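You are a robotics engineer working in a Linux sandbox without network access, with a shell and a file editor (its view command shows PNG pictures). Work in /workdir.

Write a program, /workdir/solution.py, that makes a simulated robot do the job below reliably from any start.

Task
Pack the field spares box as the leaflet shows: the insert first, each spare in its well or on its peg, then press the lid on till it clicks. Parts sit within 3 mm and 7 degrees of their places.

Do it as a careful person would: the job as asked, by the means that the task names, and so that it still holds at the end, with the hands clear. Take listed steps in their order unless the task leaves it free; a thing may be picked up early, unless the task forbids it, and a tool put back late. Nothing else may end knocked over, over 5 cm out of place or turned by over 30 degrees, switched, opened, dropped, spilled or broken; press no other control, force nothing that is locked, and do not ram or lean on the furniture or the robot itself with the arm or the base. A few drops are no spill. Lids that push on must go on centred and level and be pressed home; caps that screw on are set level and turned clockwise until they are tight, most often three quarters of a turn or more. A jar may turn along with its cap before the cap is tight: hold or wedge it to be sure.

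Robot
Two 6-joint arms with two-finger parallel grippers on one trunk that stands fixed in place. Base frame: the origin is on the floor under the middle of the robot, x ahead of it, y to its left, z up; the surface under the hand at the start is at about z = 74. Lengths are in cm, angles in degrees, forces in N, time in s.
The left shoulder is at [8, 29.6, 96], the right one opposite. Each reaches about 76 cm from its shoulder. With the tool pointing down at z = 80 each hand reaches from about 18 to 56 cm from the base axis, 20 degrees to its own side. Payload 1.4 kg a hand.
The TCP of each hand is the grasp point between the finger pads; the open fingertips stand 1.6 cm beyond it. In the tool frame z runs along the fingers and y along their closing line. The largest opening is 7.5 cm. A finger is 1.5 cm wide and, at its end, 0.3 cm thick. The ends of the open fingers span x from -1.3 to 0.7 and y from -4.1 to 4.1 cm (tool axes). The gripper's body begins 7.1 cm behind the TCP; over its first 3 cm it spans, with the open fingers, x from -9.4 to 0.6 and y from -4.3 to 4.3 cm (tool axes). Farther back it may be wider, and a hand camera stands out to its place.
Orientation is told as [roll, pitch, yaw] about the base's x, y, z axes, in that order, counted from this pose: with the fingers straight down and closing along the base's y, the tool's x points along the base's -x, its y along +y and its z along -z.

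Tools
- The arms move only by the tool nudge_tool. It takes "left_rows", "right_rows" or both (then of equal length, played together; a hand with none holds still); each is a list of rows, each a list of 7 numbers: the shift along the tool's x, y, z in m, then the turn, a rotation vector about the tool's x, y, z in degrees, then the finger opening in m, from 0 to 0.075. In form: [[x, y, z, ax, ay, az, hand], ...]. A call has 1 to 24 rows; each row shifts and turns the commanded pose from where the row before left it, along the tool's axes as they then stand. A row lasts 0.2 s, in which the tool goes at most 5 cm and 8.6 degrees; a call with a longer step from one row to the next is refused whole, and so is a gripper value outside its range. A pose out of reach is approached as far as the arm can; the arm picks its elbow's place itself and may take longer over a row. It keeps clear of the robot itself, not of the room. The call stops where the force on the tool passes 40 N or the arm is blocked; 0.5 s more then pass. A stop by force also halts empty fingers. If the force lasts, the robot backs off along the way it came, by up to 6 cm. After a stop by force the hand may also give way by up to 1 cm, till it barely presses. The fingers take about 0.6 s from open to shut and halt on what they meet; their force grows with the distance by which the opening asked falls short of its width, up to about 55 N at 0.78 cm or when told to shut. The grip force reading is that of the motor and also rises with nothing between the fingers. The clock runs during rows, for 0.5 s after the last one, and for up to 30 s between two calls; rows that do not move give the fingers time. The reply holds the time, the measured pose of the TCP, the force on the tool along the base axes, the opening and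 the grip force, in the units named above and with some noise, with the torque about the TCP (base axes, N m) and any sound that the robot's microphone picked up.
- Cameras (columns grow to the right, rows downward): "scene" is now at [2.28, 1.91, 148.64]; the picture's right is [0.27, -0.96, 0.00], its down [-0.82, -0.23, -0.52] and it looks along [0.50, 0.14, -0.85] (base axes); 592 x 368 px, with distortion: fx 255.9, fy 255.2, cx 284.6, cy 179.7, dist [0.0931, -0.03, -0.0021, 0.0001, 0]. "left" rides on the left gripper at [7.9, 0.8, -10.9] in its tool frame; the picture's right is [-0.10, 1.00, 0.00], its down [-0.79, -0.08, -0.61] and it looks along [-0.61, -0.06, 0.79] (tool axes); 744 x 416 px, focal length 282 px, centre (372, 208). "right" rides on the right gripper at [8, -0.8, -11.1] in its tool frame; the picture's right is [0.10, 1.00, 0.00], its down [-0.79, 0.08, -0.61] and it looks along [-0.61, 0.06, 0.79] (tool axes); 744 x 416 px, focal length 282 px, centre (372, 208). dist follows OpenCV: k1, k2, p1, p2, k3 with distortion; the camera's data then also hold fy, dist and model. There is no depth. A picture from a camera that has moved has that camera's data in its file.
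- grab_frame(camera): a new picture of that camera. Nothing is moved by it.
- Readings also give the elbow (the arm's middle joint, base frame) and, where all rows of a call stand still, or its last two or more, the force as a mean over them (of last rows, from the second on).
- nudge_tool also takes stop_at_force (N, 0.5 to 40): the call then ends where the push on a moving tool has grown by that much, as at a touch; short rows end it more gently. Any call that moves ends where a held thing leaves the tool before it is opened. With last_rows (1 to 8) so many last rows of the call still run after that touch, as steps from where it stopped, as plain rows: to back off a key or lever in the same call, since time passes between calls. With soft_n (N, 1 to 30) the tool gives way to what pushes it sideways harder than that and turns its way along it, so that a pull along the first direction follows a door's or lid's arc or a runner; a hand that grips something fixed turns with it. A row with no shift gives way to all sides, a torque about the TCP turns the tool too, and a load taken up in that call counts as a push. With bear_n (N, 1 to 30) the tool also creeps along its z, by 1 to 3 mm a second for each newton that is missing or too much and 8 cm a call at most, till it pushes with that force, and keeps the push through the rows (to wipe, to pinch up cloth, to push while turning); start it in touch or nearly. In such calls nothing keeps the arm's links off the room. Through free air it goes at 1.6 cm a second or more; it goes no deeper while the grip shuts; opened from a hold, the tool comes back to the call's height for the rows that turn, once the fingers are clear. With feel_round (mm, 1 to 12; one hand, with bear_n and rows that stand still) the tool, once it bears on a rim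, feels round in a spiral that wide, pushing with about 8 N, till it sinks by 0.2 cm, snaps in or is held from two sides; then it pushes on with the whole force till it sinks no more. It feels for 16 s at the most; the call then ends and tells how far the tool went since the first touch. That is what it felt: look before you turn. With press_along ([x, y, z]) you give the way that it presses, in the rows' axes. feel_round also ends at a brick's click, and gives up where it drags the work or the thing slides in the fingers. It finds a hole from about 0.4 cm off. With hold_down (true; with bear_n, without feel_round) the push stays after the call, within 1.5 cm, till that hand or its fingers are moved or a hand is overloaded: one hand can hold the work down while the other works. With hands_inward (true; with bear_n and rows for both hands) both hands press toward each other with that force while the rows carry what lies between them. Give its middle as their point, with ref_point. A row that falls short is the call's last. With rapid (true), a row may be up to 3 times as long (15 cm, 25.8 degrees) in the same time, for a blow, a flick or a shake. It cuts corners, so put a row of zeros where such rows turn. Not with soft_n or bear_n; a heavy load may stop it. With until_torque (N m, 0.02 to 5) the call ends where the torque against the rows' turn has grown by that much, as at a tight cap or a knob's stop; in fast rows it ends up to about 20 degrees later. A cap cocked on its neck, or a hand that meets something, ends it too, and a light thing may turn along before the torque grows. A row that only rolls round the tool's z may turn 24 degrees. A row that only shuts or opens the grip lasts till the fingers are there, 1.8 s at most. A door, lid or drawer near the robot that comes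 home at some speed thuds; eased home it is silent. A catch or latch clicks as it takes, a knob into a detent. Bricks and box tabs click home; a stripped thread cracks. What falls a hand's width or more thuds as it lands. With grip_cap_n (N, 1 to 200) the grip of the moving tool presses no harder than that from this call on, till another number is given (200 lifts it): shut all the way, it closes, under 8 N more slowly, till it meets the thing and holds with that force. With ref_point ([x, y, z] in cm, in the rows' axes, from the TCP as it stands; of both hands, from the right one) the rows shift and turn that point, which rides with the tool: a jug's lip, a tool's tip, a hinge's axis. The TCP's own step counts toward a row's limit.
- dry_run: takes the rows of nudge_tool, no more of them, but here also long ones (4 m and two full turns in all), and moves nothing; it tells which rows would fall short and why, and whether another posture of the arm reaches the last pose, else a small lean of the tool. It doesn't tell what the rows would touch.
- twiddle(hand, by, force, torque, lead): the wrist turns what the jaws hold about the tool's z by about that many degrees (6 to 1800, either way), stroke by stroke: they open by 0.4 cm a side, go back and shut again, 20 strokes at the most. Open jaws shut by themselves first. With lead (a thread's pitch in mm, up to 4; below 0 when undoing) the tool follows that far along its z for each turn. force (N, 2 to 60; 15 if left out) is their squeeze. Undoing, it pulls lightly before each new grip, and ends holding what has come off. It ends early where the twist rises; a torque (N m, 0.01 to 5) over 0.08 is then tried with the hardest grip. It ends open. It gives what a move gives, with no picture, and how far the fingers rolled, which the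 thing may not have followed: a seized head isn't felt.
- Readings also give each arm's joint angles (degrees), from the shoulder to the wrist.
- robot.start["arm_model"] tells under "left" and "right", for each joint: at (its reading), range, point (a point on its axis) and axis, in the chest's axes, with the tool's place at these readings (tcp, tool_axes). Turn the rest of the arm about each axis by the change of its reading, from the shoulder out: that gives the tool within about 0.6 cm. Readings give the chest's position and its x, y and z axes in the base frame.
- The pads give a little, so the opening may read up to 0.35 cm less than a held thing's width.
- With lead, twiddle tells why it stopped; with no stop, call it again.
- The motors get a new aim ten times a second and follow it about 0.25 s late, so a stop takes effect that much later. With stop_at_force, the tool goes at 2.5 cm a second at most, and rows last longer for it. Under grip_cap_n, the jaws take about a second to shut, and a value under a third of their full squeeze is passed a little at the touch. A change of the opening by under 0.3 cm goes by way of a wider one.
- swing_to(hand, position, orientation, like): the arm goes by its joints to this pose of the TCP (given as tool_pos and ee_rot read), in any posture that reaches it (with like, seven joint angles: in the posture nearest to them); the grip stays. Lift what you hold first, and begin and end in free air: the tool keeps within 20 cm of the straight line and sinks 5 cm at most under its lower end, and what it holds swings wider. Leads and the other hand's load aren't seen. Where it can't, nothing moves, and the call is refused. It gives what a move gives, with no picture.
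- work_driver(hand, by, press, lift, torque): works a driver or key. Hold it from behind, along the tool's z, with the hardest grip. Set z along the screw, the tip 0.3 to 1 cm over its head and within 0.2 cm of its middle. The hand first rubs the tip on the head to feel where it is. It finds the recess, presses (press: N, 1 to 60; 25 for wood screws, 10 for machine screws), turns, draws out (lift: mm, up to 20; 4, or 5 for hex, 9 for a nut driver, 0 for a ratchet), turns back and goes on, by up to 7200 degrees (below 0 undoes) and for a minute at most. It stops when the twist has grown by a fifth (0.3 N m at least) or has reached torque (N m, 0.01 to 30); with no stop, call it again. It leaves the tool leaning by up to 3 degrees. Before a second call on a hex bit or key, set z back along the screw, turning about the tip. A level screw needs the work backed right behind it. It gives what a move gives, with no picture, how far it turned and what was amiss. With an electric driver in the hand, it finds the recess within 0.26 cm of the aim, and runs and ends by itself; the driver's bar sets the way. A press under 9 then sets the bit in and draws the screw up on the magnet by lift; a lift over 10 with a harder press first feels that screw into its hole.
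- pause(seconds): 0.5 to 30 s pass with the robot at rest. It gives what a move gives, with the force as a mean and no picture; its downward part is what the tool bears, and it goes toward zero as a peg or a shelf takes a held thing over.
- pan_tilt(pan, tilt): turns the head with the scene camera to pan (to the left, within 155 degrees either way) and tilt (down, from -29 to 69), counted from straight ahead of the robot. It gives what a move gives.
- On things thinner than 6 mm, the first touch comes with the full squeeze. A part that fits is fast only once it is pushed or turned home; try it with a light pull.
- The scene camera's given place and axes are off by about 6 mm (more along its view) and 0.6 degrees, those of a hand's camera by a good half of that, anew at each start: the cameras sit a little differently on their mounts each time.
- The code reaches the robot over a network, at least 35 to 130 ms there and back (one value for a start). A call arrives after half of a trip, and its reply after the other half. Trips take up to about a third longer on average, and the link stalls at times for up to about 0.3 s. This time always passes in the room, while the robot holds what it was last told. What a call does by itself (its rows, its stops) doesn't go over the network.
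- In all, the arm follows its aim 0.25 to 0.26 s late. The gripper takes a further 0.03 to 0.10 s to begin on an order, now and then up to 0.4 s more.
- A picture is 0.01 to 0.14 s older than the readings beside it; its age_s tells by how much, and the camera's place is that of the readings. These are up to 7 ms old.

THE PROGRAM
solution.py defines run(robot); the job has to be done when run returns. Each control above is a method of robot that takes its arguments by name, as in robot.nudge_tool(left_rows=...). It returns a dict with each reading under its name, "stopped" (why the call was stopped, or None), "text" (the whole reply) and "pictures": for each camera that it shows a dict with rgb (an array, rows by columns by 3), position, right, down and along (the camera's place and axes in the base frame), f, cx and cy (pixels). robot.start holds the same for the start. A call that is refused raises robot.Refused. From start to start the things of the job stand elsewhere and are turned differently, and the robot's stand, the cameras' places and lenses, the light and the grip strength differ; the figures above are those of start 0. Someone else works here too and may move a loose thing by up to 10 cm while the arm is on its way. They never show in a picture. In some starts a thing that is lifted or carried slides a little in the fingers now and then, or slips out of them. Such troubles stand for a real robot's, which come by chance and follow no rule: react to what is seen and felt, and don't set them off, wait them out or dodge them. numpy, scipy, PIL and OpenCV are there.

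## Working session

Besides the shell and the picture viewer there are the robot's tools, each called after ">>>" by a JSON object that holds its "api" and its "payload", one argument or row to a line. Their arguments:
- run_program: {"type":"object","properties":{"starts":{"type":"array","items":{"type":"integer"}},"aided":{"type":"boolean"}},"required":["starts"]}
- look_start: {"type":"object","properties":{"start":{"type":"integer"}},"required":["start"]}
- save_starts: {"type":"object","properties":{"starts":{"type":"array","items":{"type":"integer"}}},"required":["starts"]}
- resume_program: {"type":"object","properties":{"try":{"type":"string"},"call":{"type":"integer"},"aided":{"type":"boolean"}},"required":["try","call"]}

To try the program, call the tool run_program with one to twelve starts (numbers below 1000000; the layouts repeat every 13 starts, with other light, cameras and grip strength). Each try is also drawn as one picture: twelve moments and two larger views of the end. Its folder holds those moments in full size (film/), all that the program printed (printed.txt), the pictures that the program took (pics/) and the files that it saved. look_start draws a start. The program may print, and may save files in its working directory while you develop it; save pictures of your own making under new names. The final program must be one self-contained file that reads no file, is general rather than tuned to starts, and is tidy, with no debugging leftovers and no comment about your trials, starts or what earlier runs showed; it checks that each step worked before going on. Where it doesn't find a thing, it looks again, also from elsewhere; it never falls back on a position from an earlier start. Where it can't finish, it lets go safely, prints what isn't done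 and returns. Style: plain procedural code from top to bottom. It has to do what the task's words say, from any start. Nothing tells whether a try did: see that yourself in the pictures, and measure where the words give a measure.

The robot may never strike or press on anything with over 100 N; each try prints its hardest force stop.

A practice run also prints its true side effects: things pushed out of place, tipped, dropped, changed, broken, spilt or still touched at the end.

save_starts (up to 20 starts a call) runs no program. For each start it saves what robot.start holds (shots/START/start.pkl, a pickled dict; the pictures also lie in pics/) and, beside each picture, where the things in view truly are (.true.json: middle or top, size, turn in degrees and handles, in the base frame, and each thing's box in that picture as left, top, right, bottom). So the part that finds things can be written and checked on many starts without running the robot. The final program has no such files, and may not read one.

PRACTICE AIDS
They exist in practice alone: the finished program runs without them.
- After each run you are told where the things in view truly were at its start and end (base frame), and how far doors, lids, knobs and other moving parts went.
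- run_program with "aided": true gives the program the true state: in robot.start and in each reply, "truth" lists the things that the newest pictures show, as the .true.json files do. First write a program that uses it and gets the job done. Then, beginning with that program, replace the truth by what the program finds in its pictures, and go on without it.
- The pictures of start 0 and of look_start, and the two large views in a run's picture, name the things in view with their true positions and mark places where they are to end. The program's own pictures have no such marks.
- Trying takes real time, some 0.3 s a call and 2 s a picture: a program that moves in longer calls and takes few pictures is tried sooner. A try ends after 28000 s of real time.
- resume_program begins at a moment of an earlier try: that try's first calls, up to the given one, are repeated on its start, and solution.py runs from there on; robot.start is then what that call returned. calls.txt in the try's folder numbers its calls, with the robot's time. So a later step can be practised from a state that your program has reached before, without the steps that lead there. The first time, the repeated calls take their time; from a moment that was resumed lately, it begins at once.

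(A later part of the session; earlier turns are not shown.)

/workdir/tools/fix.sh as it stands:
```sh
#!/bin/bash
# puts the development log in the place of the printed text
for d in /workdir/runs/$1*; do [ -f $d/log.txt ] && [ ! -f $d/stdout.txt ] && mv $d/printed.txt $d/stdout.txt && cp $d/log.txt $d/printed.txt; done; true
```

>>> {"api": "run_program", "payload": {
  "starts": [113,116,120,121,122,124,126,127,128,130,131,132],
  "aided": true
}}

```text
start 113: the program ran to its end; ended at 1528 s after 990 calls; force stops 0; side effects: none; picture: runs/038_start113/film.png
truly, at the start (base frame, cm): field spares box middle [50.0, 14.4, 76.9], turned 4.0 degrees; moulded insert middle [50.1, 42.9, 76.4], turned -94.0 degrees; starter cord reel middle [54.7, 0.3, 75.9], turned 130.0 degrees; fuel filter middle [51.9, 25.4, 75.8], turned 87.0 degrees; fuel filter middle [69.8, -21.7, 75.8], turned -59.0 degrees; mixing oil shot middle [69.6, -2.8, 76.0], turned -20.0 degrees; gear grease pot middle [49.0, -8.5, 76.0], turned 32.0 degrees; fuel primer middle [46.3, -23.4, 75.1], turned -139.0 degrees; rim sprocket middle [24.4, -13.2, 74.6], turned -35.0 degrees; long cover nut middle [37.6, 4.1, 74.8], turned -93.0 degrees; long cover nut middle [71.6, -8.0, 74.8], turned 110.0 degrees; spares box lid middle [64.0, 42.0, 75.7], turned -94.0 degrees; lid tray middle [57.1, 42.5, 74.6], turned -94.0 degrees
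truly, at the end (base frame, cm): field spares box middle [50.1, 14.2, 76.9], turned 5.0 degrees; spares box lid middle [50.1, 14.2, 80.6], turned -175.0 degrees; orange t-shirt middle [53.1, 67.4, 77.6], its own corners (two of the hem, then the upper outer ends) [[45.3, 72.0, 74.6], [62.2, 72.7, 74.7], [58.3, 68.7, 74.6], [50.5, 66.8, 74.5]], the middle of its top edge [62.0, 63.9, 75.7], 18% lying open; lid tray middle [57.1, 42.5, 74.6], turned -94.0 degrees
inject False
Setback with the primer: it is not in the fingers as it should be
The lid has clicked home.

start 116: the program ran to its end; ended at 1035 s after 817 calls; force stops 0; side effects: none; picture: runs/038_start116/film.png
truly, at the start (base frame, cm): field spares box middle [54.4, 26.1, 76.9], turned -89.0 degrees; moulded insert middle [50.4, 51.1, 76.4], turned -90.0 degrees; starter cord reel middle [67.2, 12.9, 75.5], turned 113.0 degrees; fuel filter middle [42.6, 27.5, 75.8], turned -111.0 degrees; fuel filter middle [42.5, 33.9, 75.8], turned -152.0 degrees; mixing oil shot middle [51.0, -1.6, 76.4], turned 178.0 degrees; gear grease pot middle [58.6, 5.7, 76.0], turned -126.0 degrees; fuel primer middle [45.2, 4.6, 75.9], turned 176.0 degrees; rim sprocket middle [70.8, -4.1, 74.6], turned 147.0 degrees; long cover nut middle [41.8, 1.0, 74.8], turned -82.0 degrees; long cover nut middle [36.7, 16.5, 74.8], turned 177.0 degrees; spares box lid middle [64.3, 51.1, 75.7], turned -90.0 degrees; lid tray middle [57.4, 51.1, 74.6], turned -90.0 degrees; picking tray middle [54.5, -2.5, 74.6], turned -90.0 degrees
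truly, at the end (base frame, cm): field spares box middle [54.7, 26.2, 76.9], turned -89.0 degrees; spares box lid middle [54.7, 26.2, 80.6], turned -89.0 degrees; lid tray middle [57.4, 51.1, 74.6], turned -90.0 degrees; orange t-shirt middle [53.1, 72.4, 77.6], its own corners (two of the hem, then the upper outer ends) [[45.3, 77.0, 74.6], [62.2, 77.7, 74.7], [58.3, 73.7, 74.6], [50.5, 71.8, 74.5]], the middle of its top edge [62.0, 68.9, 75.7], 18% lying open
inject False
Setback with the insert: it is not where it was
The lid has clicked home.

start 120: the program ran to its end; ended at 1377 s after 1033 calls; force stops 0; side effects: none; picture: runs/038_start120/film.png
truly, at the start (base frame, cm): field spares box middle [44.5, 17.0, 76.9], turned 37.0 degrees; moulded insert middle [49.9, 44.6, 76.4], turned -93.0 degrees; starter cord reel middle [34.8, -12.0, 75.5], turned -99.0 degrees; fuel filter middle [55.1, -21.8, 75.8], turned 55.0 degrees; fuel filter middle [57.1, -13.0, 76.2], turned 79.0 degrees; mixing oil shot middle [46.3, -10.4, 76.4], turned -52.0 degrees; gear grease pot middle [68.0, 11.9, 75.6], turned -155.0 degrees; fuel primer middle [67.1, -23.7, 75.5], turned 60.0 degrees; rim sprocket middle [38.9, -1.7, 74.6], turned 167.0 degrees; long cover nut middle [49.3, -22.8, 74.8], turned -55.0 degrees; long cover nut middle [47.7, -28.8, 74.8], turned -59.0 degrees; spares box lid middle [63.8, 43.9, 75.7], turned -93.0 degrees; lid tray middle [56.9, 44.3, 74.6], turned -93.0 degrees; orange t-shirt middle [53.1, 67.4, 77.6], its own corners (two of the hem, then the upper outer ends) [[45.3, 72.0, 74.6], [62.2, 72.7, 74.7], [58.3, 68.7, 74.6], [50.5, 66.8, 74.5]], the middle of its top edge [62.0, 63.9, 75.7], 18%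 lying open
truly, at the end (base frame, cm): field spares box middle [44.3, 16.8, 76.9], turned 37.0 degrees; spares box lid middle [44.3, 16.8, 80.6], turned -143.0 degrees; lid tray middle [56.9, 44.3, 74.6], turned -93.0 degrees; orange t-shirt middle [53.1, 67.4, 77.6], its own corners (two of the hem, then the upper outer ends) [[45.3, 72.0, 74.6], [62.2, 72.7, 74.7], [58.3, 68.7, 74.6], [50.5, 66.8, 74.5]], the middle of its top edge [62.0, 63.9, 75.7], 18% lying open
inject False
Setback with the insert: it slipped out of the fingers
Setback with the nut 2: a pose was out of reach
The lid has clicked home.

start 121: the program ran to its end; ended at 1201 s after 960 calls; force stops 0; side effects: none; picture: runs/038_start121/film.png
truly, at the start (base frame, cm): field spares box middle [41.3, 28.7, 76.9], turned -161.0 degrees; moulded insert middle [50.7, 55.2, 76.4], turned -91.0 degrees; starter cord reel middle [66.2, 30.6, 75.5], turned 57.0 degrees; fuel filter middle [46.3, 14.8, 75.8], turned -88.0 degrees; fuel filter middle [69.6, -10.5, 75.8], turned 174.0 degrees; mixing oil shot middle [39.0, 11.2, 76.0], turned -148.0 degrees; gear grease pot middle [60.3, 18.4, 75.6], turned 160.0 degrees; fuel primer middle [71.0, 2.0, 75.5], turned 83.0 degrees; rim sprocket middle [54.0, -12.9, 74.6], turned -5.0 degrees; long cover nut middle [33.9, 4.0, 74.8], turned 94.0 degrees; long cover nut middle [40.0, 2.0, 74.8], turned 40.0 degrees; spares box lid middle [64.6, 55.0, 75.7], turned -91.0 degrees
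truly, at the end (base frame, cm): field spares box middle [41.6, 28.9, 76.9], turned -161.0 degrees; spares box lid middle [41.6, 28.9, 80.6], turned -161.0 degrees; lid tray middle [57.7, 55.1, 74.6], turned -91.0 degrees
inject False
The lid has clicked home.

start 122: the program ran to its end; ended at 1280 s after 959 calls; force stops 0; side effects: none; picture: runs/038_start122/film.png
truly, at the start (base frame, cm): field spares box middle [38.7, 17.2, 76.9], turned 32.0 degrees; moulded insert middle [50.0, 43.3, 76.4], turned -94.0 degrees; starter cord reel middle [49.8, -22.6, 75.5], turned 124.0 degrees; fuel filter middle [54.2, 11.9, 75.8], turned -134.0 degrees; fuel filter middle [46.5, -10.9, 76.2], turned 21.0 degrees; mixing oil shot middle [58.7, 5.0, 76.0], turned 38.0 degrees; gear grease pot middle [33.0, 2.2, 75.6], turned 180.0 degrees; fuel primer middle [51.6, -8.2, 75.9], turned 22.0 degrees; rim sprocket middle [67.1, 8.6, 74.6], turned -28.0 degrees; long cover nut middle [68.8, -17.8, 74.8], turned -168.0 degrees; long cover nut middle [44.0, -21.5, 74.8], turned -8.0 degrees; spares box lid middle [63.9, 42.3, 75.7], turned -94.0 degrees; picking tray middle [54.5, -7.5, 74.6], turned -90.0 degrees
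truly, at the end (base frame, cm): field spares box middle [38.5, 16.9, 76.9], turned 31.0 degrees; spares box lid middle [38.5, 16.9, 80.6], turned -149.0 degrees; orange t-shirt middle [53.1, 67.4, 77.6], its own corners (two of the hem, then the upper outer ends) [[45.3, 72.0, 74.6], [62.2, 72.7, 74.7], [58.3, 68.7, 74.6], [50.5, 66.8, 74.5]], the middle of its top edge [62.0, 63.9, 75.7], 18% lying open; lid tray middle [57.0, 42.8, 74.6], turned -94.0 degrees
inject False
Setback with the insert: it slipped out of the fingers
Setback with the pot: stopped in row 2 (left hand): the held thing left the tool; the commanded pose is now the measured one
Setback with the reel: it is not where it was
The lid has clicked home.

start 124: the program ran to its end; ended at 1263 s after 1053 calls; force stops 0; side effects: none; picture: runs/038_start124/film.png
truly, at the start (base frame, cm): field spares box middle [54.8, 23.4, 76.9], turned 163.0 degrees; moulded insert middle [50.1, 46.5, 76.4], turned -90.0 degrees; starter cord reel middle [50.7, -0.1, 75.9], turned 113.0 degrees; fuel filter middle [70.5, 6.1, 75.8], turned -133.0 degrees; fuel filter middle [26.4, -16.5, 75.8], turned -172.0 degrees; mixing oil shot middle [60.8, -15.0, 76.4], turned -102.0 degrees; gear grease pot middle [43.4, -26.4, 75.6], turned 169.0 degrees; fuel primer middle [67.7, -3.1, 75.5], turned 134.0 degrees; rim sprocket middle [36.0, -11.7, 74.6], turned 21.0 degrees; long cover nut middle [43.8, 7.1, 74.8], turned -108.0 degrees; long cover nut middle [39.3, 13.6, 74.8], turned 110.0 degrees; spares box lid middle [64.0, 46.4, 75.7], turned -90.0 degrees; picking tray middle [54.5, -7.5, 74.6], turned -90.0 degrees
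truly, at the end (base frame, cm): field spares box middle [54.8, 23.3, 76.9], turned 162.0 degrees; spares box lid middle [54.8, 23.3, 80.6], turned -18.0 degrees; lid tray middle [57.1, 46.4, 74.6], turned -90.0 degrees; orange t-shirt middle [53.1, 67.4, 77.6], its own corners (two of the hem, then the upper outer ends) [[45.3, 72.0, 74.6], [62.2, 72.7, 74.7], [58.3, 68.7, 74.6], [50.5, 66.8, 74.5]], the middle of its top edge [61.9, 64.0, 75.7], 18% lying open
inject False
The lid has clicked home.

start 126: the program ran to its end; ended at 1973 s after 1528 calls; force stops 0; side effects: none; picture: runs/038_start126/film.png
truly, at the start (base frame, cm): field spares box middle [50.0, 14.4, 76.9], turned 4.0 degrees; moulded insert middle [50.1, 42.9, 76.4], turned -94.0 degrees; starter cord reel middle [54.7, 0.3, 75.9], turned 130.0 degrees; fuel filter middle [51.9, 25.5, 75.8], turned 87.0 degrees; fuel filter middle [69.8, -21.7, 75.8], turned -59.0 degrees; mixing oil shot middle [69.6, -2.8, 76.0], turned -20.0 degrees; gear grease pot middle [49.0, -8.5, 76.0], turned 32.0 degrees; fuel primer middle [46.3, -23.4, 75.1], turned -139.0 degrees; rim sprocket middle [24.4, -13.2, 74.6], turned -35.0 degrees; long cover nut middle [37.6, 4.1, 74.8], turned -93.0 degrees; long cover nut middle [71.6, -8.0, 74.8], turned 110.0 degrees; spares box lid middle [64.0, 42.1, 75.7], turned -94.0 degrees
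truly, at the end (base frame, cm): field spares box middle [50.3, 14.5, 76.9], turned 4.0 degrees; spares box lid middle [50.3, 14.5, 80.6], turned -177.0 degrees; lid tray middle [57.1, 42.5, 74.6], turned -94.0 degrees; orange t-shirt middle [53.1, 67.4, 77.6], its own corners (two of the hem, then the upper outer ends) [[45.3, 72.0, 74.6], [62.2, 72.7, 74.7], [58.3, 68.7, 74.6], [50.5, 66.8, 74.5]], the middle of its top edge [61.9, 64.0, 75.7], 18% lying open
inject False
Setback with the primer: it is not where it was
Setback with the primer: it would not go into its place
Setback with the sprocket: a pose was out of reach
The lid has clicked home.

start 127: the program ran to its end; ended at 1080 s after 837 calls; force stops 0; side effects: none; picture: runs/038_start127/film.png
truly, at the start (base frame, cm): field spares box middle [38.2, 10.2, 76.9], turned 176.0 degrees; moulded insert middle [50.7, 35.8, 76.4], turned -90.0 degrees; starter cord reel middle [51.2, -3.5, 75.5], turned -175.0 degrees; fuel filter middle [40.6, -7.3, 75.8], turned -149.0 degrees; fuel filter middle [64.2, 9.1, 75.8], turned -131.0 degrees; mixing oil shot middle [52.1, -34.7, 76.0], turned 62.0 degrees; gear grease pot middle [55.0, -18.7, 76.0], turned -157.0 degrees; fuel primer middle [42.1, -32.4, 75.5], turned -125.0 degrees; rim sprocket middle [61.9, 4.0, 74.6], turned -12.0 degrees; long cover nut middle [56.0, 18.3, 74.8], turned 165.0 degrees; long cover nut middle [57.6, 9.6, 74.8], turned 170.0 degrees; spares box lid middle [64.6, 36.0, 75.7], turned -90.0 degrees; picking tray middle [54.5, -17.5, 74.6], turned -90.0 degrees; orange t-shirt middle [53.1, 57.4, 77.6], its own corners (two of the hem, then the upper outer ends) [[45.3, 62.0, 74.6], [62.2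, 62.7, 74.7], [58.3, 58.7, 74.6], [50.5, 56.8, 74.5]], the middle of its top edge [61.9, 54.0, 75.7], 18% lying open; red hand towel middle [23.3, 80.7, 76.2], its own corners [[29.4, 93.9, 74.7], [19.2, 94.0, 74.7], [18.3, 67.8, 74.7], [29.3, 67.9, 74.7]], 36% lying open; t-shirt basket middle [53.0, 66.2, 77.0], turned -180.0 degrees
truly, at the end (base frame, cm): field spares box middle [39.0, 10.1, 76.9], turned 178.0 degrees; spares box lid middle [39.0, 10.1, 80.6], turned 178.0 degrees; orange t-shirt middle [53.1, 57.4, 77.6], its own corners (two of the hem, then the upper outer ends) [[45.3, 62.0, 74.6], [62.2, 62.7, 74.7], [58.3, 58.7, 74.6], [50.5, 56.8, 74.5]], the middle of its top edge [61.9, 54.0, 75.7], 18% lying open; red hand towel middle [23.3, 80.7, 76.2], its own corners [[29.4, 93.9, 74.7], [19.2, 94.0, 74.7], [18.3, 67.8, 74.7], [29.3, 67.9, 74.7]], 36% lying open; cloth basket middle [28.5, 80.8, 76.0], turned -180.0 degrees; yellow duster middle [33.3, 80.8, 75.4], its own corners [[38.8, 92.6, 74.5], [28.1, 92.7, 76.0], [27.0, 69.5, 76.0], [38.3, 69.4, 74.5]], 38% lying open; t-shirt basket middle [53.0, 66.2, 77.0], turned -180.0 degrees; green t-shirt middle [51.9, 72.9, 78.1], its own corners (two of the hem, then the upper outer ends) [[62.2, 72.9, 74.6], [48.9, 74.6, 74.6], [49.5, 67.4, 74.5], [55.5, 74.8, 76.4]], the middle of its top edge [59.4, 72.2, 76.3], 16% lying open; lid tray middle [57.7, 35.9, 74.6], turned -90.0 degrees
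inject False
Setback with the pot: it stands otherwise than it seemed to
The lid has clicked home.

start 128: the program ran to its end; ended at 1396 s after 997 calls; force stops 0; side effects: none; picture: runs/038_start128/film.png
truly, at the start (base frame, cm): field spares box middle [40.7, 14.0, 76.9], turned 102.0 degrees; moulded insert middle [50.2, 39.7, 76.4], turned -86.0 degrees; starter cord reel middle [48.5, -28.1, 75.5], turned -76.0 degrees; fuel filter middle [69.6, 2.8, 75.8], turned -65.0 degrees; fuel filter middle [58.1, 16.8, 75.8], turned 54.0 degrees; mixing oil shot middle [59.3, 6.5, 76.0], turned -39.0 degrees; gear grease pot middle [52.9, -13.1, 76.0], turned 104.0 degrees; fuel primer middle [71.5, -14.1, 75.5], turned -51.0 degrees; rim sprocket middle [51.7, -7.4, 75.0], turned -70.0 degrees; long cover nut middle [38.8, -21.2, 74.8], turned -25.0 degrees; long cover nut middle [39.6, -14.5, 74.8], turned -164.0 degrees; spares box lid middle [64.1, 40.6, 75.7], turned -86.0 degrees; picking tray middle [54.5, -12.5, 74.6], turned -90.0 degrees; lid tray middle [57.2, 40.2, 74.6], turned -86.0 degrees
truly, at the end (base frame, cm): field spares box middle [40.7, 13.4, 76.9], turned 102.0 degrees; spares box lid middle [40.7, 13.4, 80.6], turned -78.0 degrees; orange t-shirt middle [53.1, 62.4, 77.6], its own corners (two of the hem, then the upper outer ends) [[45.3, 67.0, 74.6], [62.2, 67.7, 74.7], [58.3, 63.7, 74.6], [50.5, 61.8, 74.5]], the middle of its top edge [62.0, 58.9, 75.7], 18% lying open; lid tray middle [57.2, 40.2, 74.6], turned -86.0 degrees; red hand towel middle [23.4, 85.7, 76.2], its own corners [[29.5, 98.9, 74.7], [19.3, 99.0, 74.7], [18.4, 72.8, 74.7], [29.3, 72.8, 74.7]], 36% lying open; cloth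 basket middle [28.5, 85.8, 76.0], turned -180.0 degrees; t-shirt basket middle [53.0, 71.2, 77.0], turned 180.0 degrees
inject False
The lid has clicked home.

start 130: the program ran to its end; ended at 1679 s after 1066 calls; force stops 0; side effects: none; picture: runs/038_start130/film.png
truly, at the start (base frame, cm): field spares box middle [53.0, 17.5, 76.9], turned 85.0 degrees; moulded insert middle [50.7, 45.7, 76.4], turned -88.0 degrees; starter cord reel middle [67.6, 21.1, 75.5], turned 146.0 degrees; fuel filter middle [38.3, 19.8, 75.8], turned -47.0 degrees; fuel filter middle [51.6, -12.8, 76.2], turned -25.0 degrees; mixing oil shot middle [57.6, -5.8, 76.4], turned -89.0 degrees; gear grease pot middle [69.7, -3.6, 75.6], turned -95.0 degrees; fuel primer middle [42.4, -17.7, 75.5], turned 64.0 degrees; rim sprocket middle [40.5, -9.6, 74.6], turned 123.0 degrees; long cover nut middle [39.8, 10.8, 74.8], turned 114.0 degrees; long cover nut middle [42.6, -22.0, 74.8], turned -168.0 degrees; spares box lid middle [64.5, 46.0, 75.7], turned -88.0 degrees; lid tray middle [57.6, 45.9, 74.6], turned -88.0 degrees; picking tray middle [54.5, -7.5, 74.6], turned -90.0 degrees
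truly, at the end (base frame, cm): field spares box middle [53.1, 17.6, 76.9], turned 85.0 degrees; spares box lid middle [53.1, 17.6, 80.6], turned -95.0 degrees; orange t-shirt middle [53.1, 67.4, 77.6], its own corners (two of the hem, then the upper outer ends) [[45.3, 72.0, 74.6], [62.2, 72.7, 74.7], [58.3, 68.7, 74.6], [50.5, 66.8, 74.5]], the middle of its top edge [61.9, 64.0, 75.7], 18% lying open; lid tray middle [57.6, 45.9, 74.6], turned -88.0 degrees
inject True
Setback with the pot: it is not where it was
Setback with the reel: it is not in the fingers as it should be
Setback with the primer: no hand can get at it
The lid has clicked home.

start 131: the program ran to its end; ended at 1974 s after 1212 calls; force stops 0; side effects: none; picture: runs/038_start131/film.png
truly, at the start (base frame, cm): field spares box middle [54.1, 15.2, 76.9], turned 177.0 degrees; moulded insert middle [51.0, 44.5, 76.4], turned -90.0 degrees; starter cord reel middle [45.6, 26.3, 75.5], turned 80.0 degrees; fuel filter middle [38.9, 26.3, 75.8], turned 1.0 degrees; fuel filter middle [41.9, -15.3, 75.8], turned -98.0 degrees; mixing oil shot middle [53.3, -23.3, 76.0], turned -173.0 degrees; gear grease pot middle [62.9, -10.3, 76.0], turned 8.0 degrees; fuel primer middle [54.1, -9.2, 75.9], turned -64.0 degrees; rim sprocket middle [40.6, 1.8, 74.6], turned 12.0 degrees; long cover nut middle [33.6, -5.4, 74.8], turned 55.0 degrees; long cover nut middle [70.6, 2.7, 74.8], turned -105.0 degrees; spares box lid middle [64.9, 44.5, 75.7], turned -90.0 degrees; picking tray middle [54.5, -7.5, 74.6], turned -90.0 degrees
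truly, at the end (base frame, cm): field spares box middle [54.3, 15.2, 76.9], turned 177.0 degrees; spares box lid middle [54.3, 15.2, 80.6], turned 177.0 degrees; orange t-shirt middle [53.1, 67.4, 77.6], its own corners (two of the hem, then the upper outer ends) [[45.3, 72.0, 74.6], [62.2, 72.7, 74.7], [58.3, 68.7, 74.6], [50.5, 66.8, 74.5]], the middle of its top edge [61.9, 64.0, 75.7], 18% lying open; lid tray middle [58.0, 44.5, 74.6], turned -90.0 degrees
inject True
Setback with the pot: it is not where it was
Setback with the reel: it is not in the fingers as it should be
Setback with the primer: no hand can get at it
Setback with the primer: it stands otherwise than it seemed to
Setback with the filter 1: it is not in the fingers as it should be
Setback with the sprocket: it is not where it was
The lid has clicked home.

start 132: the program ran to its end; ended at 1085 s after 550 calls; force stops 0; side effects: none; picture: runs/038_start132/film.png
truly, at the start (base frame, cm): field spares box middle [52.3, 19.5, 76.9], turned -94.0 degrees; moulded insert middle [49.4, 44.8, 76.4], turned -86.0 degrees; starter cord reel middle [64.8, 23.1, 75.5], turned 13.0 degrees; fuel filter middle [38.3, 17.8, 75.8], turned -135.0 degrees; fuel filter middle [42.2, 18.8, 75.8], turned -38.0 degrees; mixing oil shot middle [43.7, -22.5, 76.0], turned -19.0 degrees; gear grease pot middle [39.0, -10.1, 75.6], turned -13.0 degrees; fuel primer middle [41.7, 24.8, 75.5], turned -148.0 degrees; rim sprocket middle [68.7, 9.6, 74.6], turned -173.0 degrees; long cover nut middle [55.3, -20.1, 74.8], turned 83.0 degrees; long cover nut middle [69.8, -11.8, 74.8], turned -168.0 degrees; spares box lid middle [63.3, 45.7, 75.7], turned -86.0 degrees; picking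 tray middle [54.5, -7.5, 74.6], turned -90.0 degrees; lid tray middle [56.4, 45.3, 74.6], turned -86.0 degrees
truly, at the end (base frame, cm): field spares box middle [52.4, 19.4, 76.9], turned -94.0 degrees; moulded insert middle [52.4, 19.3, 76.4], turned -93.0 degrees; starter cord reel middle [55.5, 26.1, 76.2], turned 47.0 degrees; fuel filter middle [38.3, 17.8, 75.8], turned -135.0 degrees; fuel filter middle [42.2, 18.8, 75.8], turned -38.0 degrees; mixing oil shot middle [56.0, 20.8, 76.7], turned 62.0 degrees; gear grease pot middle [54.8, 12.0, 76.3], turned -2.0 degrees; fuel primer middle [41.7, 24.8, 75.5], turned -148.0 degrees; rim sprocket middle [68.7, 9.6, 74.6], turned -173.0 degrees; long cover nut middle [55.3, -20.1, 74.8], turned 83.0 degrees; long cover nut middle [69.8, -11.8, 74.8], turned -168.0 degrees; spares box lid middle [63.3, 45.7, 75.7], turned -86.0 degrees; lid tray middle [56.4, 45.3, 74.6], turned -86.0 degrees; orange t-shirt middle [53.1, 67.4, 77.6], its own corners (two of the hem, then the upper outer ends) [[45.3, 72.0, 74.6], [62.2, 72.7, 74.7], [58.3, 68.7, 74.6], [50.5, 66.8, 74.5]], the middle of its top edge [62.0, 63.9, 75.7], 18% lying open
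inject True
Setback with the reel: it is not in the fingers as it should be
Setback with the primer: no hand can get at it
Setback with the primer: it is not where it was
Setback with the primer: it is not where it was
Setback with the primer: it stands otherwise than it seemed to
Setback with the primer: it is not where it was
Setback with the primer: it is not where it was
Setback with the primer: it is not where it was
Setback with the primer: it is not where it was
Not packed: primer, filter 1, filter 2, nut 1, nut 2, sprocket, lid
The lid is not pressed home.
```

```bash
cd /workdir; tools/fix.sh 038; for s in 113 116 120 121 122 124 126 127 128 130 131; do echo $s $(grep -h CONTENTS runs/038_start$s/log.txt | tail -1 | cut -c1-300); done; echo; for s in 132 131 130; do echo == $s; grep -n "FOUND primer\|===== primer\|etback\|INJECT" runs/038_start$s/log.txt | cut -c1-180; done
```

```text
113 [907 1437s] CONTENTS box z74.0 t0, insert z74.4 t0, reel 1.3mm z0.3 t0, filter 1.4mm z0.3 t0, filter 0.2mm z0.3 t0, oil 1.7mm z0.3 t0, pot 0.7mm z0.3 t0, primer 0.8mm z0.3 t0, sprocket 1.1mm z1.5 t0, nut 1.3mm z1.5 t0, nut 1.3mm z1.5 t0, lid z74.4 t0
116 [721 926s] CONTENTS box z74.0 t0, insert z74.4 t0, reel 0.5mm z0.3 t0, filter 0.6mm z0.3 t0, filter 0.9mm z0.3 t0, oil 1.4mm z0.3 t0, pot 0.9mm z0.3 t0, primer 1.2mm z0.3 t0, sprocket 1.7mm z1.5 t0, nut 1.7mm z1.5 t0, nut 1.4mm z1.5 t0, lid z74.4 t0
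120 [961 1288s] CONTENTS box z74.0 t0, insert z74.4 t0, reel 0.6mm z0.3 t0, filter 1.3mm z0.3 t0, filter 1.5mm z0.3 t0, oil 1.3mm z0.3 t0, pot 0.5mm z0.3 t0, primer 0.6mm z0.3 t0, sprocket 0.4mm z1.5 t0, nut 1.7mm z1.5 t0, nut 0.4mm z1.5 t0, lid z74.4 t0
121 [880 1112s] CONTENTS box z74.0 t0, insert z74.4 t0, reel 1.4mm z0.3 t0, filter 0.6mm z0.3 t0, filter 1.4mm z0.3 t0, oil 1.0mm z0.3 t0, pot 0.1mm z0.3 t0, primer 1.1mm z0.3 t0, sprocket 0.6mm z1.5 t0, nut 0.2mm z1.5 t0, nut 0.3mm z1.5 t0, lid z74.0 t0
122 [857 1169s] CONTENTS box z74.0 t0, insert z74.4 t0, reel 0.5mm z0.3 t0, filter 0.2mm z0.3 t0, filter 1.1mm z0.3 t0, oil 0.9mm z0.3 t0, pot 0.7mm z0.3 t0, primer 0.9mm z0.3 t0, sprocket 0.9mm z1.5 t0, nut 1.6mm z1.5 t0, nut 1.3mm z1.5 t0, lid z74.4 t0
124 [965 1162s] CONTENTS box z74.0 t0, insert z74.4 t0, reel 0.8mm z0.3 t0, filter 0.7mm z0.3 t0, filter 1.7mm z0.3 t0, oil 1.3mm z0.3 t0, pot 1.1mm z0.3 t0, primer 0.9mm z0.3 t0, sprocket 0.7mm z1.5 t0, nut 0.9mm z1.5 t0, nut 1.4mm z1.5 t0, lid z74.4 t0
126 [1442 1870s] CONTENTS box z74.0 t0, insert z74.4 t0, reel 0.4mm z0.3 t0, filter 1.6mm z0.3 t0, filter 0.5mm z0.3 t0, oil 0.7mm z0.3 t0, pot 1.5mm z0.3 t0, primer 0.5mm z0.3 t0, sprocket 0.5mm z1.5 t0, nut 1.1mm z1.5 t0, nut 1.0mm z1.5 t0, lid z74.4 t0
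127 [755 983s] CONTENTS box z74.0 t0, insert z74.4 t0, reel 1.1mm z0.3 t0, filter 1.5mm z0.3 t0, filter 1.4mm z0.3 t0, oil 1.4mm z0.3 t0, pot 1.2mm z0.3 t0, primer 0.8mm z0.3 t0, sprocket 0.8mm z1.5 t0, nut 0.4mm z1.5 t0, nut 0.7mm z1.5 t0, lid z74.4 t0
128 [910 1291s] CONTENTS box z74.0 t0, insert z74.4 t0, reel 0.9mm z0.3 t0, filter 0.8mm z0.3 t0, filter 0.8mm z0.3 t0, oil 1.6mm z0.3 t0, pot 0.8mm z0.3 t0, primer 1.1mm z0.3 t0, sprocket 0.9mm z1.5 t0, nut 0.8mm z1.5 t0, nut 1.0mm z1.5 t0, lid z74.4 t0
130 [986 1582s] CONTENTS box z74.0 t0, insert z74.4 t0, reel 0.5mm z0.3 t0, filter 0.9mm z0.3 t0, filter 0.4mm z0.3 t0, oil 1.1mm z0.3 t0, pot 0.9mm z0.3 t0, primer 1.0mm z0.3 t0, sprocket 1.2mm z1.5 t0, nut 0.4mm z1.5 t0, nut 0.4mm z1.5 t0, lid z74.4 t0
131 [1125 1878s] CONTENTS box z74.0 t0, insert z74.4 t0, reel 0.8mm z0.3 t0, filter 0.5mm z0.3 t0, filter 0.7mm z0.3 t0, oil 0.2mm z0.3 t0, pot 1.0mm z0.3 t0, primer 0.9mm z0.3 t0, sprocket 0.8mm z1.5 t0, nut 0.9mm z1.5 t0, nut 0.2mm z1.5 t0, lid z74.4 t0

== 132
9:[13 47s] FOUND primer 1.31 true [41.7, 24.8] z74.0 yaw-148.0 tilt0 | est [41.91 24.78 74.  ] yaw2.7 tilt0.0
147:[263 394s] INJECT slid reel
150:Setback with the reel: it is not in the fingers as it should be
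193:Setback with the primer: no hand can get at it
198:[374 573s] FOUND primer 1.00 true [41.7, 24.8] z74.0 yaw-148.0 tilt0 | est [44.42 24.84 75.1 ] yaw-93.1 tilt91.4
199:[374 573s] ===== primer left -40 0 cost 6.1 open 4.3 [44.42 24.84 75.1 ] -> None [28.  5. 74.]
203:Setback with the primer: it is not where it was
208:[402 653s] FOUND primer 1.04 true [41.7, 24.8] z74.0 yaw-148.0 tilt0 | est [44.11 24.7  75.1 ] yaw-97.4 tilt87.1
209:[402 653s] ===== primer left -36 0 cost 5.8 open 4.3 [44.11 24.7  75.1 ] -> None [28.  5. 74.]
212:Setback with the primer: it is not where it was
217:[428 725s] FOUND primer 1.07 true [41.7, 24.8] z74.0 yaw-148.0 tilt0 | est [44.03 24.86 75.1 ] yaw-92.2 tilt84.2
218:[428 725s] ===== primer left -36 0 cost 8.8 open 4.3 [44.03 24.86 75.1 ] -> None [28. 15. 74.]
222:Setback with the primer: it stands otherwise than it seemed to
224:[452 766s] ===== primer left -40 0 cost 8.9 open 4.3 [45.63 24.29 75.05] -> None [28. 15. 74.]
226:Setback with the primer: it is not where it was
234:[483 889s] FOUND primer 1.02 true [41.7, 24.8] z74.0 yaw-148.0 tilt0 | est [44.6  24.78 75.1 ] yaw-93.8 tilt89.4
235:[483 889s] ===== primer left -40 0 cost 11.9 open 4.3 [44.6  24.78 75.1 ] -> None [28. 15. 74.]
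238:Setback with the primer: it is not where it was
243:[510 967s] FOUND primer 1.01 true [41.7, 24.8] z74.0 yaw-148.0 tilt0 | est [43.59 26.48 75.1 ] yaw-42.8 tilt85.5
244:[510 967s] ===== primer right -36 0 cost 7.5 open 3.1 [43.59 26.48 75.1 ] -> None [ 33. -10.  74.]
247:Setback with the primer: it is not where it was
252:[541 1055s] FOUND primer 1.03 true [41.7, 24.8] z74.0 yaw-148.0 tilt0 | est [44.29 24.78 75.1 ] yaw-93.1 tilt87.2
253:[541 1055s] ===== primer left -36 0 cost 11.8 open 4.3 [44.29 24.78 75.1 ] -> None [28. 15. 74.]
256:Setback with the primer: it is not where it was
== 131
11:[14 48s] FOUND primer 1.07 true [54.1, -9.2] z74.4 yaw-64.0 tilt0 | est [53.09 -9.95 74.4 ] yaw-2.1 tilt0.0
59:Setback with the pot: it is not where it was
185:[337 592s] INJECT slid reel
188:Setback with the reel: it is not in the fingers as it should be
233:Setback with the primer: no hand can get at it
258:[523 1088s] FOUND primer 1.39 true [54.1, -9.2] z74.4 yaw-64.0 tilt0 | est [54.97 -9.37 74.4 ] yaw5.0 tilt0.0
261:[523 1088s] ===== primer right 24 0 cost 6.0 open 4.3 [54.97 -9.37 74.4 ] -> None [33. -5. 74.]
265:Setback with the primer: it stands otherwise than it seemed to
267:[547 1150s] ===== primer right 30 0 cost 6.1 open 4.3 [54.98 -9.38 74.44] -> None [33.  0. 74.]
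284:[589 1205s] ===== primer left 16 0 cost 2.6 open 4.3 [33.33  0.59 74.01] -> insert [55.68 18.51 75.27]
328:[688 1362s] INJECT slid filter 1
331:Setback with the filter 1: it is not in the fingers as it should be
430:[916 1623s] INJECT slid nut 1
500:Setback with the sprocket: it is not where it was
== 130
19:[23 99s] FOUND primer 1.17 true [42.4, -17.7] z74.0 yaw64.0 tilt0 | est [ 42.92 -17.44  74.  ] yaw-6.2 tilt0.0
56:Setback with the pot: it is not where it was
149:[305 485s] INJECT slid reel
152:Setback with the reel: it is not in the fingers as it should be
201:Setback with the primer: no hand can get at it
229:[500 925s] FOUND primer 0.97 true [42.4, -17.7] z74.0 yaw64.0 tilt0 | est [ 42.34 -17.56  74.  ] yaw2.0 tilt0.0
230:[500 925s] ===== primer right 30 0 cost 4.6 open 4.3 [ 42.34 -17.56  74.  ] -> None [33.  0. 74.]
249:[543 1005s] ===== primer left 16 0 cost 0.8 open 4.3 [33.51  0.57 74.01] -> insert [49.75 18.76 75.22]
286:[622 1123s] INJECT slid filter 1
393:[805 1359s] INJECT slid nut 1
```

```bash
cd /workdir; for s in 120 126 113; do echo == $s; grep -n "=====\|etback\|TEXT" runs/038_start$s/log.txt | cut -c1-170; done; grep -B14 -A6 "Setback with the nut 2" runs/038_start120/log.txt | cut -c1-200; grep -B12 -A6 "Setback with the sprocket" runs/038_start126/log.txt | cut -c1-200
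```

```text
== 120
21:[23 86s] ===== insert left 8 90 cost 0.6 open 5.6 [49.31 44.73 74.36] -> box [43.67 17.03 74.38]
27:[39 113s] TEXT stopped (left hand): the held thing left the tool; the commanded pose is now the measured one ['stopped (left hand): the held thing left the tool; the c
28:Setback with the insert: it slipped out of the fingers
32:[51 131s] ===== insert left 16 90 cost 0.9 open 5.6 [48.96 45.21 74.4 ] -> box [43.51 17.04 74.37]
62:[97 201s] ===== pot left 55 0 cost 7.3 open 5.8 [67.43 12.17 73.93] -> None [28.  5. 74.]
81:[142 258s] ===== pot left -8 0 cost 2.3 open 5.8 [27.17  4.81 74.  ] -> insert [39.92 10.49 74.77]
111:[202 330s] ===== oil left 30 0 cost 3.4 open 4.8 [ 45.76 -10.44  74.38] -> insert [47.44 15.52 74.7 ]
142:[256 396s] ===== reel left 36 0 cost 7.0 open 6.4 [ 34.12 -12.08  74.02] -> insert [50.91 19.27 74.71]
174:[312 464s] ===== primer right 42 0 cost 5.1 open 4.3 [ 66.58 -23.69  74.02] -> None [ 33. -10.  74.]
191:[354 525s] ===== primer left 16 0 cost 1.0 open 4.3 [33.11 -9.73 74.01] -> insert [42.   20.21 75.2 ]
217:[408 600s] ===== filter 1 right 30 0 cost 5.8 open 3.7 [ 56.48 -12.97  74.39] -> None [28.  0. 74.]
239:[454 665s] ===== filter 1 left -8 0 cost 2.0 open 3.7 [28.02 -0.25 73.98] -> insert [48.14 24.55 74.67]
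277:[534 760s] ===== filter 2 right 24 0 cost 5.5 open 3.7 [ 54.53 -21.87  74.  ] -> None [28.  0. 74.]
299:[579 820s] ===== filter 2 left 0 0 cost 1.9 open 3.7 [28.06 -0.08 73.98] -> insert [45.27 22.51 74.66]
331:[630 890s] ===== nut 1 right 36 0 cost 5.1 open 4.0 [ 47.   -28.89  74.  ] -> insert [38.46 17.31 75.93]
360:[686 966s] ===== nut 2 right 16 0 cost 6.6 open 4.0 [ 48.65 -22.9   73.99] -> insert [35.5  14.97 76.  ]
396:Setback with the nut 2: a pose was out of reach
407:[861 1163s] ===== nut 2 left 0 0 cost 3.1 open 4.0 [ 32.57 -10.25  74.  ] -> insert [35.45 15.03 75.94]
436:[911 1230s] ===== sprocket left 16 0 cost 3.6 open 5.5 [38.17 -1.73 73.97] -> insert [43.37 12.67 75.94]
465:[961 1288s] ===== lid left 36 90 cost 4.7 open 7.5 [63.2  44.1  74.34] -> box [43.66 16.88 79.11]
497:[1027 1364s] TEXT None ['heard: snap']
== 126
26:[39 158s] ===== insert left 8 90 cost 2.5 open 5.6 [50.62 43.36 74.38] -> box [50.61 14.78 74.47]
58:[97 239s] ===== pot left 36 0 cost 6.0 open 5.8 [49.59 -8.18 74.39] -> insert [57.96 17.87 74.81]
92:[157 310s] ===== oil right 55 0 cost 8.8 open 4.8 [70.2  -2.41 73.98] -> None [33. 15. 74.]
114:[217 394s] ===== oil left 8 0 cost 0.5 open 4.8 [33.39 15.55 74.02] -> insert [48.85 17.97 74.78]
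150:[278 473s] ===== reel right 36 0 cost 8.6 open 6.4 [55.28  0.67 74.38] -> None [33. 15. 74.]
171:[321 539s] ===== reel left -8 0 cost 5.8 open 6.4 [33.35 15.64 74.01] -> insert [43.56 16.75 74.64]
205:[382 618s] ===== primer right 53 0 cost 7.0 open 4.3 [ 46.88 -21.74  75.09] -> None [38. -5. 74.]
221:[432 686s] ===== primer left 24 0 cost 2.2 open 4.3 [39.15 -4.21 74.  ] -> insert [50.7  11.28 75.22]
224:Setback with the primer: it is not where it was
228:[458 739s] ===== primer left 30 0 cost 3.2 open 4.3 [ 37.26 -13.75  74.  ] -> insert [50.71 11.29 75.23]
394:Setback with the primer: it would not go into its place
404:[959 1230s] ===== primer left 16 0 cost 4.7 open 4.3 [32.56 -4.46 74.01] -> insert [50.81 11.34 75.28]
435:[1017 1306s] ===== filter 1 left -8 0 cost 1.9 open 3.7 [52.47 25.84 73.99] -> insert [43.11 11.02 74.74]
466:[1067 1371s] ===== filter 2 right 57 0 cost 6.6 open 3.7 [ 70.41 -21.43  73.98] -> None [33. -5. 74.]
485:[1114 1438s] ===== filter 2 left 8 0 cost 1.9 open 3.7 [32.52 -4.89 74.  ] -> insert [46.37 11.27 74.73]
522:[1189 1534s] ===== nut 1 left 24 0 cost 4.0 open 4.0 [38.16  4.37 74.  ] -> insert [54.98 11.79 75.93]
558:[1254 1610s] ===== nut 2 right 55 0 cost 25.6 open 4.0 [72.28 -7.68 73.98] -> None [38. -5. 74.]
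574:[1303 1682s] ===== nut 2 left 30 0 cost 4.0 open 4.0 [38.37 -4.68 74.  ] -> insert [58.77 12.   75.94]
606:[1371 1764s] ===== sprocket left 24 0 cost 7.4 open 5.5 [ 24.92 -12.97  74.  ] -> insert [53.18 18.5  75.93]
609:[1378 1776s] TEXT None ["left hand out of reach, approached as far as the arm can: row 2 (row 2: the arm would meet the robot's body; short by 1.0 cm and 0.0 degrees)
610:Setback with the sprocket: a pose was out of reach
612:[1392 1799s] ===== sprocket left 8 0 cost 7.6 open 5.5 [ 24.9  -12.94  74.  ] -> insert [53.15 18.51 75.93]
642:[1442 1870s] ===== lid left 36 90 cost 4.9 open 7.5 [64.6  42.45 74.34] -> box [50.92 14.82 79.22]
680:[1522 1960s] TEXT None ['heard: snap']
== 113
31:[57 426s] ===== insert left 8 90 cost 2.6 open 5.6 [51.25 42.22 74.38] -> box [50.96 13.66 74.45]
62:[117 498s] ===== pot left 36 0 cost 6.8 open 5.8 [49.78 -9.25 74.39] -> insert [58.02 16.94 74.74]
101:[186 568s] ===== oil right 55 0 cost 8.5 open 4.8 [70.34 -3.81 73.98] -> None [33. 15. 74.]
124:[243 640s] ===== oil left 8 0 cost 0.5 open 4.8 [32.94 15.03 74.  ] -> insert [48.98 16.87 74.72]
158:[304 712s] ===== reel left 36 0 cost 9.2 open 6.4 [55.46 -0.52 74.38] -> None [33. 10. 74.]
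177:[348 764s] ===== reel left 0 0 cost 5.5 open 6.4 [32.94  9.97 74.04] -> insert [43.46 15.94 74.7 ]
209:[398 816s] ===== primer right 55 0 cost 7.3 open 4.3 [ 46.79 -22.67  75.14] -> None [33. 10. 74.]
217:Setback with the primer: it is not in the fingers as it should be
227:[458 897s] ===== primer left 24 0 cost 2.1 open 4.3 [33.86 -4.37 74.  ] -> insert [50.41 10.18 75.26]
257:[517 965s] ===== filter 1 left 8 0 cost 1.5 open 3.7 [52.87 24.74 74.  ] -> insert [43.5   9.88 74.76]
289:[572 1025s] ===== filter 2 right 57 0 cost 6.5 open 3.7 [ 70.45 -22.65  74.04] -> None [33. -5. 74.]
309:[626 1096s] ===== filter 2 left 8 0 cost 1.7 open 3.7 [33.23 -4.69 74.  ] -> insert [46.84 10.09 74.69]
341:[683 1166s] ===== nut 1 right 53 0 cost 22.9 open 4.0 [72.44 -8.9  74.03] -> None [38. -5. 74.]
358:[738 1241s] ===== nut 1 left 24 0 cost 3.5 open 4.0 [37.88 -5.01 74.  ] -> insert [55.21 10.5  75.92]
388:[798 1313s] ===== nut 2 left 30 0 cost 4.4 open 4.0 [38.3   3.44 74.03] -> insert [59.02 10.87 75.94]
416:[847 1366s] ===== sprocket left 8 0 cost 7.1 open 5.5 [ 24.99 -13.8   74.  ] -> insert [53.25 17.22 75.9 ]
450:[907 1437s] ===== lid left 36 90 cost 4.9 open 7.5 [65.17 41.28 74.36] -> box [51.03 13.45 79.22]
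490:[984 1515s] TEXT None ['heard: snap']
[763 1056s] look right box:79/22 ins:99/3 oil:69/2 fil:57/0 fil:77/0 nut:89/0
[763 1056s] lined miss 2.44 [ 3.06  3.38  6.32  0.46 -0.25  0.4 ] lag [ 0.11 -0.96  0.36 -0.37  0.23 -0.39] 
[763 1056s] CHECKPOINT hover
[769 1062s] dipped miss 0.63 [0.36 0.68 0.38 0.03 0.1  0.38] lag [ 0.05  2.24 -1.02  0.41  0.33 -0.46] F [0.0, -0.7, 0.7] 
[771 1064s] look right box:88/8 ins:89/16 oil:79/1 fil:57/0 fil:77/1 pri:63/0 nut:89/0 nut:99/0
[782 1074s] inched miss 1.40 [-0.83  1.15  2.83 -0.24  0.22  0.37] lag [ 0.01 -0.1  -0.28 -0.02 -0.67 -0.52] 
[783 1074s] look right box:89/18 ins:89/20 oil:69/2 fil:57/2 fil:78/2 pri:82/1 nut:89/0
[783 1074s] lined miss 1.36 [ 0.22 -0.28  3.38 -0.58  0.47 -0.13] lag [ 0.01 -0.1  -0.28 -0.02 -0.67 -0.52] 
[797 1088s] inched miss 0.37 [0.57 1.1  4.52 0.25 0.05 0.14] lag [ 0.2  -0.87 -0.72  0.18 -0.67 -0.54] 
[798 1088s] look right box:89/6 ins:99/2 oil:79/1 fil:67/0 fil:87/0 pri:64/0 nut:89/0
[798 1088s] lined miss 1.84 [ 2.23  1.54  2.8   1.68 -1.21  0.15] lag [ 0.2  -0.87 -0.72  0.18 -0.67 -0.54] 
[824 1113s] inched miss 1.88 [-0.09  1.26 -1.95 -0.27  0.31  0.37] lag [ 0.15 -0.39 -0.37  0.05 -0.35 -0.42] 
[825 1113s] look right box:89/1 ins:99/3 oil:79/1 fil:47/1 fil:87/1 pri:83/0 nut:89/1 nut:99/2
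[825 1113s] lined miss 1.42 [-0.93 -1.88 -1.86  0.17 -0.11  0.31] lag [ 0.15 -0.39 -0.37  0.05 -0.35 -0.42] 
Setback with the nut 2: a pose was out of reach
[830 1118s] look right box:89/1 ins:99/2 oil:69/0 fil:57/1 fil:87/1 pri:73/0 nut:89/0 nut:99/0
[836 1131s] look right box:79/16 nut?!:45/0 nut:99/0
[847 1144s] release 1.9999999999999998
[850 1147s] creep -0.10 0.02
[851 1148s] creep -0.13 0.10
[852 1148s] creep 0.00 0.48
[1364 1758s] creep -0.05 0.04
[1365 1759s] creep -0.00 0.06
[1366 1760s] creep 0.05 0.05
[1367 1760s] creep 0.04 0.25
[1368 1761s] creep 0.02 0.74
[1371 1764s] look left lef:70/0 box:109/5 pot:99/1 nut:79/6 nut:79/5
[1371 1764s] rests [-0.6   0.04  0.76 -0.53  0.15  0.55] true [58.3, 11.6] z75.9 yaw168.0 tilt0 | est [58.82 11.99 76.01] yaw109.2 tilt0.5
[1371 1764s] CHECKPOINT done
[1371 1764s] ===== sprocket left 24 0 cost 7.4 open 5.5 [ 24.92 -12.97  74.  ] -> insert [53.18 18.5  75.93]
[1374 1772s] look left lef:80/0 spr:109/4
[1377 1776s] look left lef:80/0 spr:109/7
[1378 1776s] TEXT None ["left hand out of reach, approached as far as the arm can: row 2 (row 2: the arm would meet the robot's body; short by 1.0 cm and 0.0 degrees)"]
Setback with the sprocket: a pose was out of reach
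[1392 1799s] look scene box:89/1 lid:86/11 ins:79/1 ree:99/0 pot:89/0 oil:58/0 fil:46/0 fil:47/0 pri:54/0 spr:99/2 nut:59/0 nut:59/0
[1392 1799s] ===== sprocket left 8 0 cost 7.6 open 5.5 [ 24.9  -12.94  74.  ] -> insert [53.15 18.51 75.93]
[1396 1813s] look left lef:80/0 spr:109/1
[1398 1817s] look left lef:80/0 spr:99/4
[1400 1819s] look left lef:80/0 spr:99/1
[1402 1821s] grasp [-0.94 -0.34 -0.54  0.02 -0.3   0.11] true [24.4, -13.2] z74.0 yaw-35.0 tilt0 | est [ 24.9  -12.92  74.  ] yaw9.8 tilt0.1
```

```bash
cd /workdir && cp -r src /tmp/src_038 && grep -n "worth_taking\|vain places\|LEAST_RATING" -r src && cat tools/clean.sh && cat /tmp/ed.py
```

```text
src/h_plan.py:268:        STATE['vain places'].append(source['pose'][:3, 3])
src/f_finding.py:6:LEAST_RATING = {'picking tray': 0.6, 'box': 0.9, 'nut': 1.15, 'lying nut': 1.22, 'lying sprocket': 1.3}
src/f_finding.py:94:def worth_taking(pose, leniency):
src/f_finding.py:97:    vain = not leniency and any(np.linalg.norm(place - other) < 2.5 for other in STATE['vain places'])
src/f_finding.py:149:        sure = candidate['rating'] > LEAST_RATING.get('lying ' * lying + kind, 1.0) - leniency
src/f_finding.py:150:        if wanted and sure and is_free(kind, candidate['guess']) and worth_taking(candidate['guess'], leniency):
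src/k_job.py:188:    STATE.update({'plan': None, 'offered': [], 'vain places': [], 'surveyed': False, 'lid home': False})
#!/bin/bash
# clean.sh OUT: the final program, without development lines
cd /workdir; python3 - "$1" <<'P'
import glob,re,sys
parts=[''.join(l for l in open(f) if not l.rstrip().endswith('# DEV')).strip('\n') for f in sorted(glob.glob('src/[a-z]_*.py'))]
open(sys.argv[1],'w').write('\n\n\n'.join(parts)+'\n')
P
wc -l $1
def sub(f,a,b):
    f='/workdir/src/'+f if '/' not in f else f
    s=open(f).read(); assert s.count(a)==1,(f,a,s.count(a)); open(f,'w').write(s.replace(a,b))
def between(f,a,b,new):
    f='/workdir/src/'+f if '/' not in f else f
    s=open(f).read(); assert s.count(a)==1,(f,a,s.count(a)); i=s.index(a); j=s.index(b,i+1) if b else len(s); open(f,'w').write(s[:i]+new+s[j:])
```

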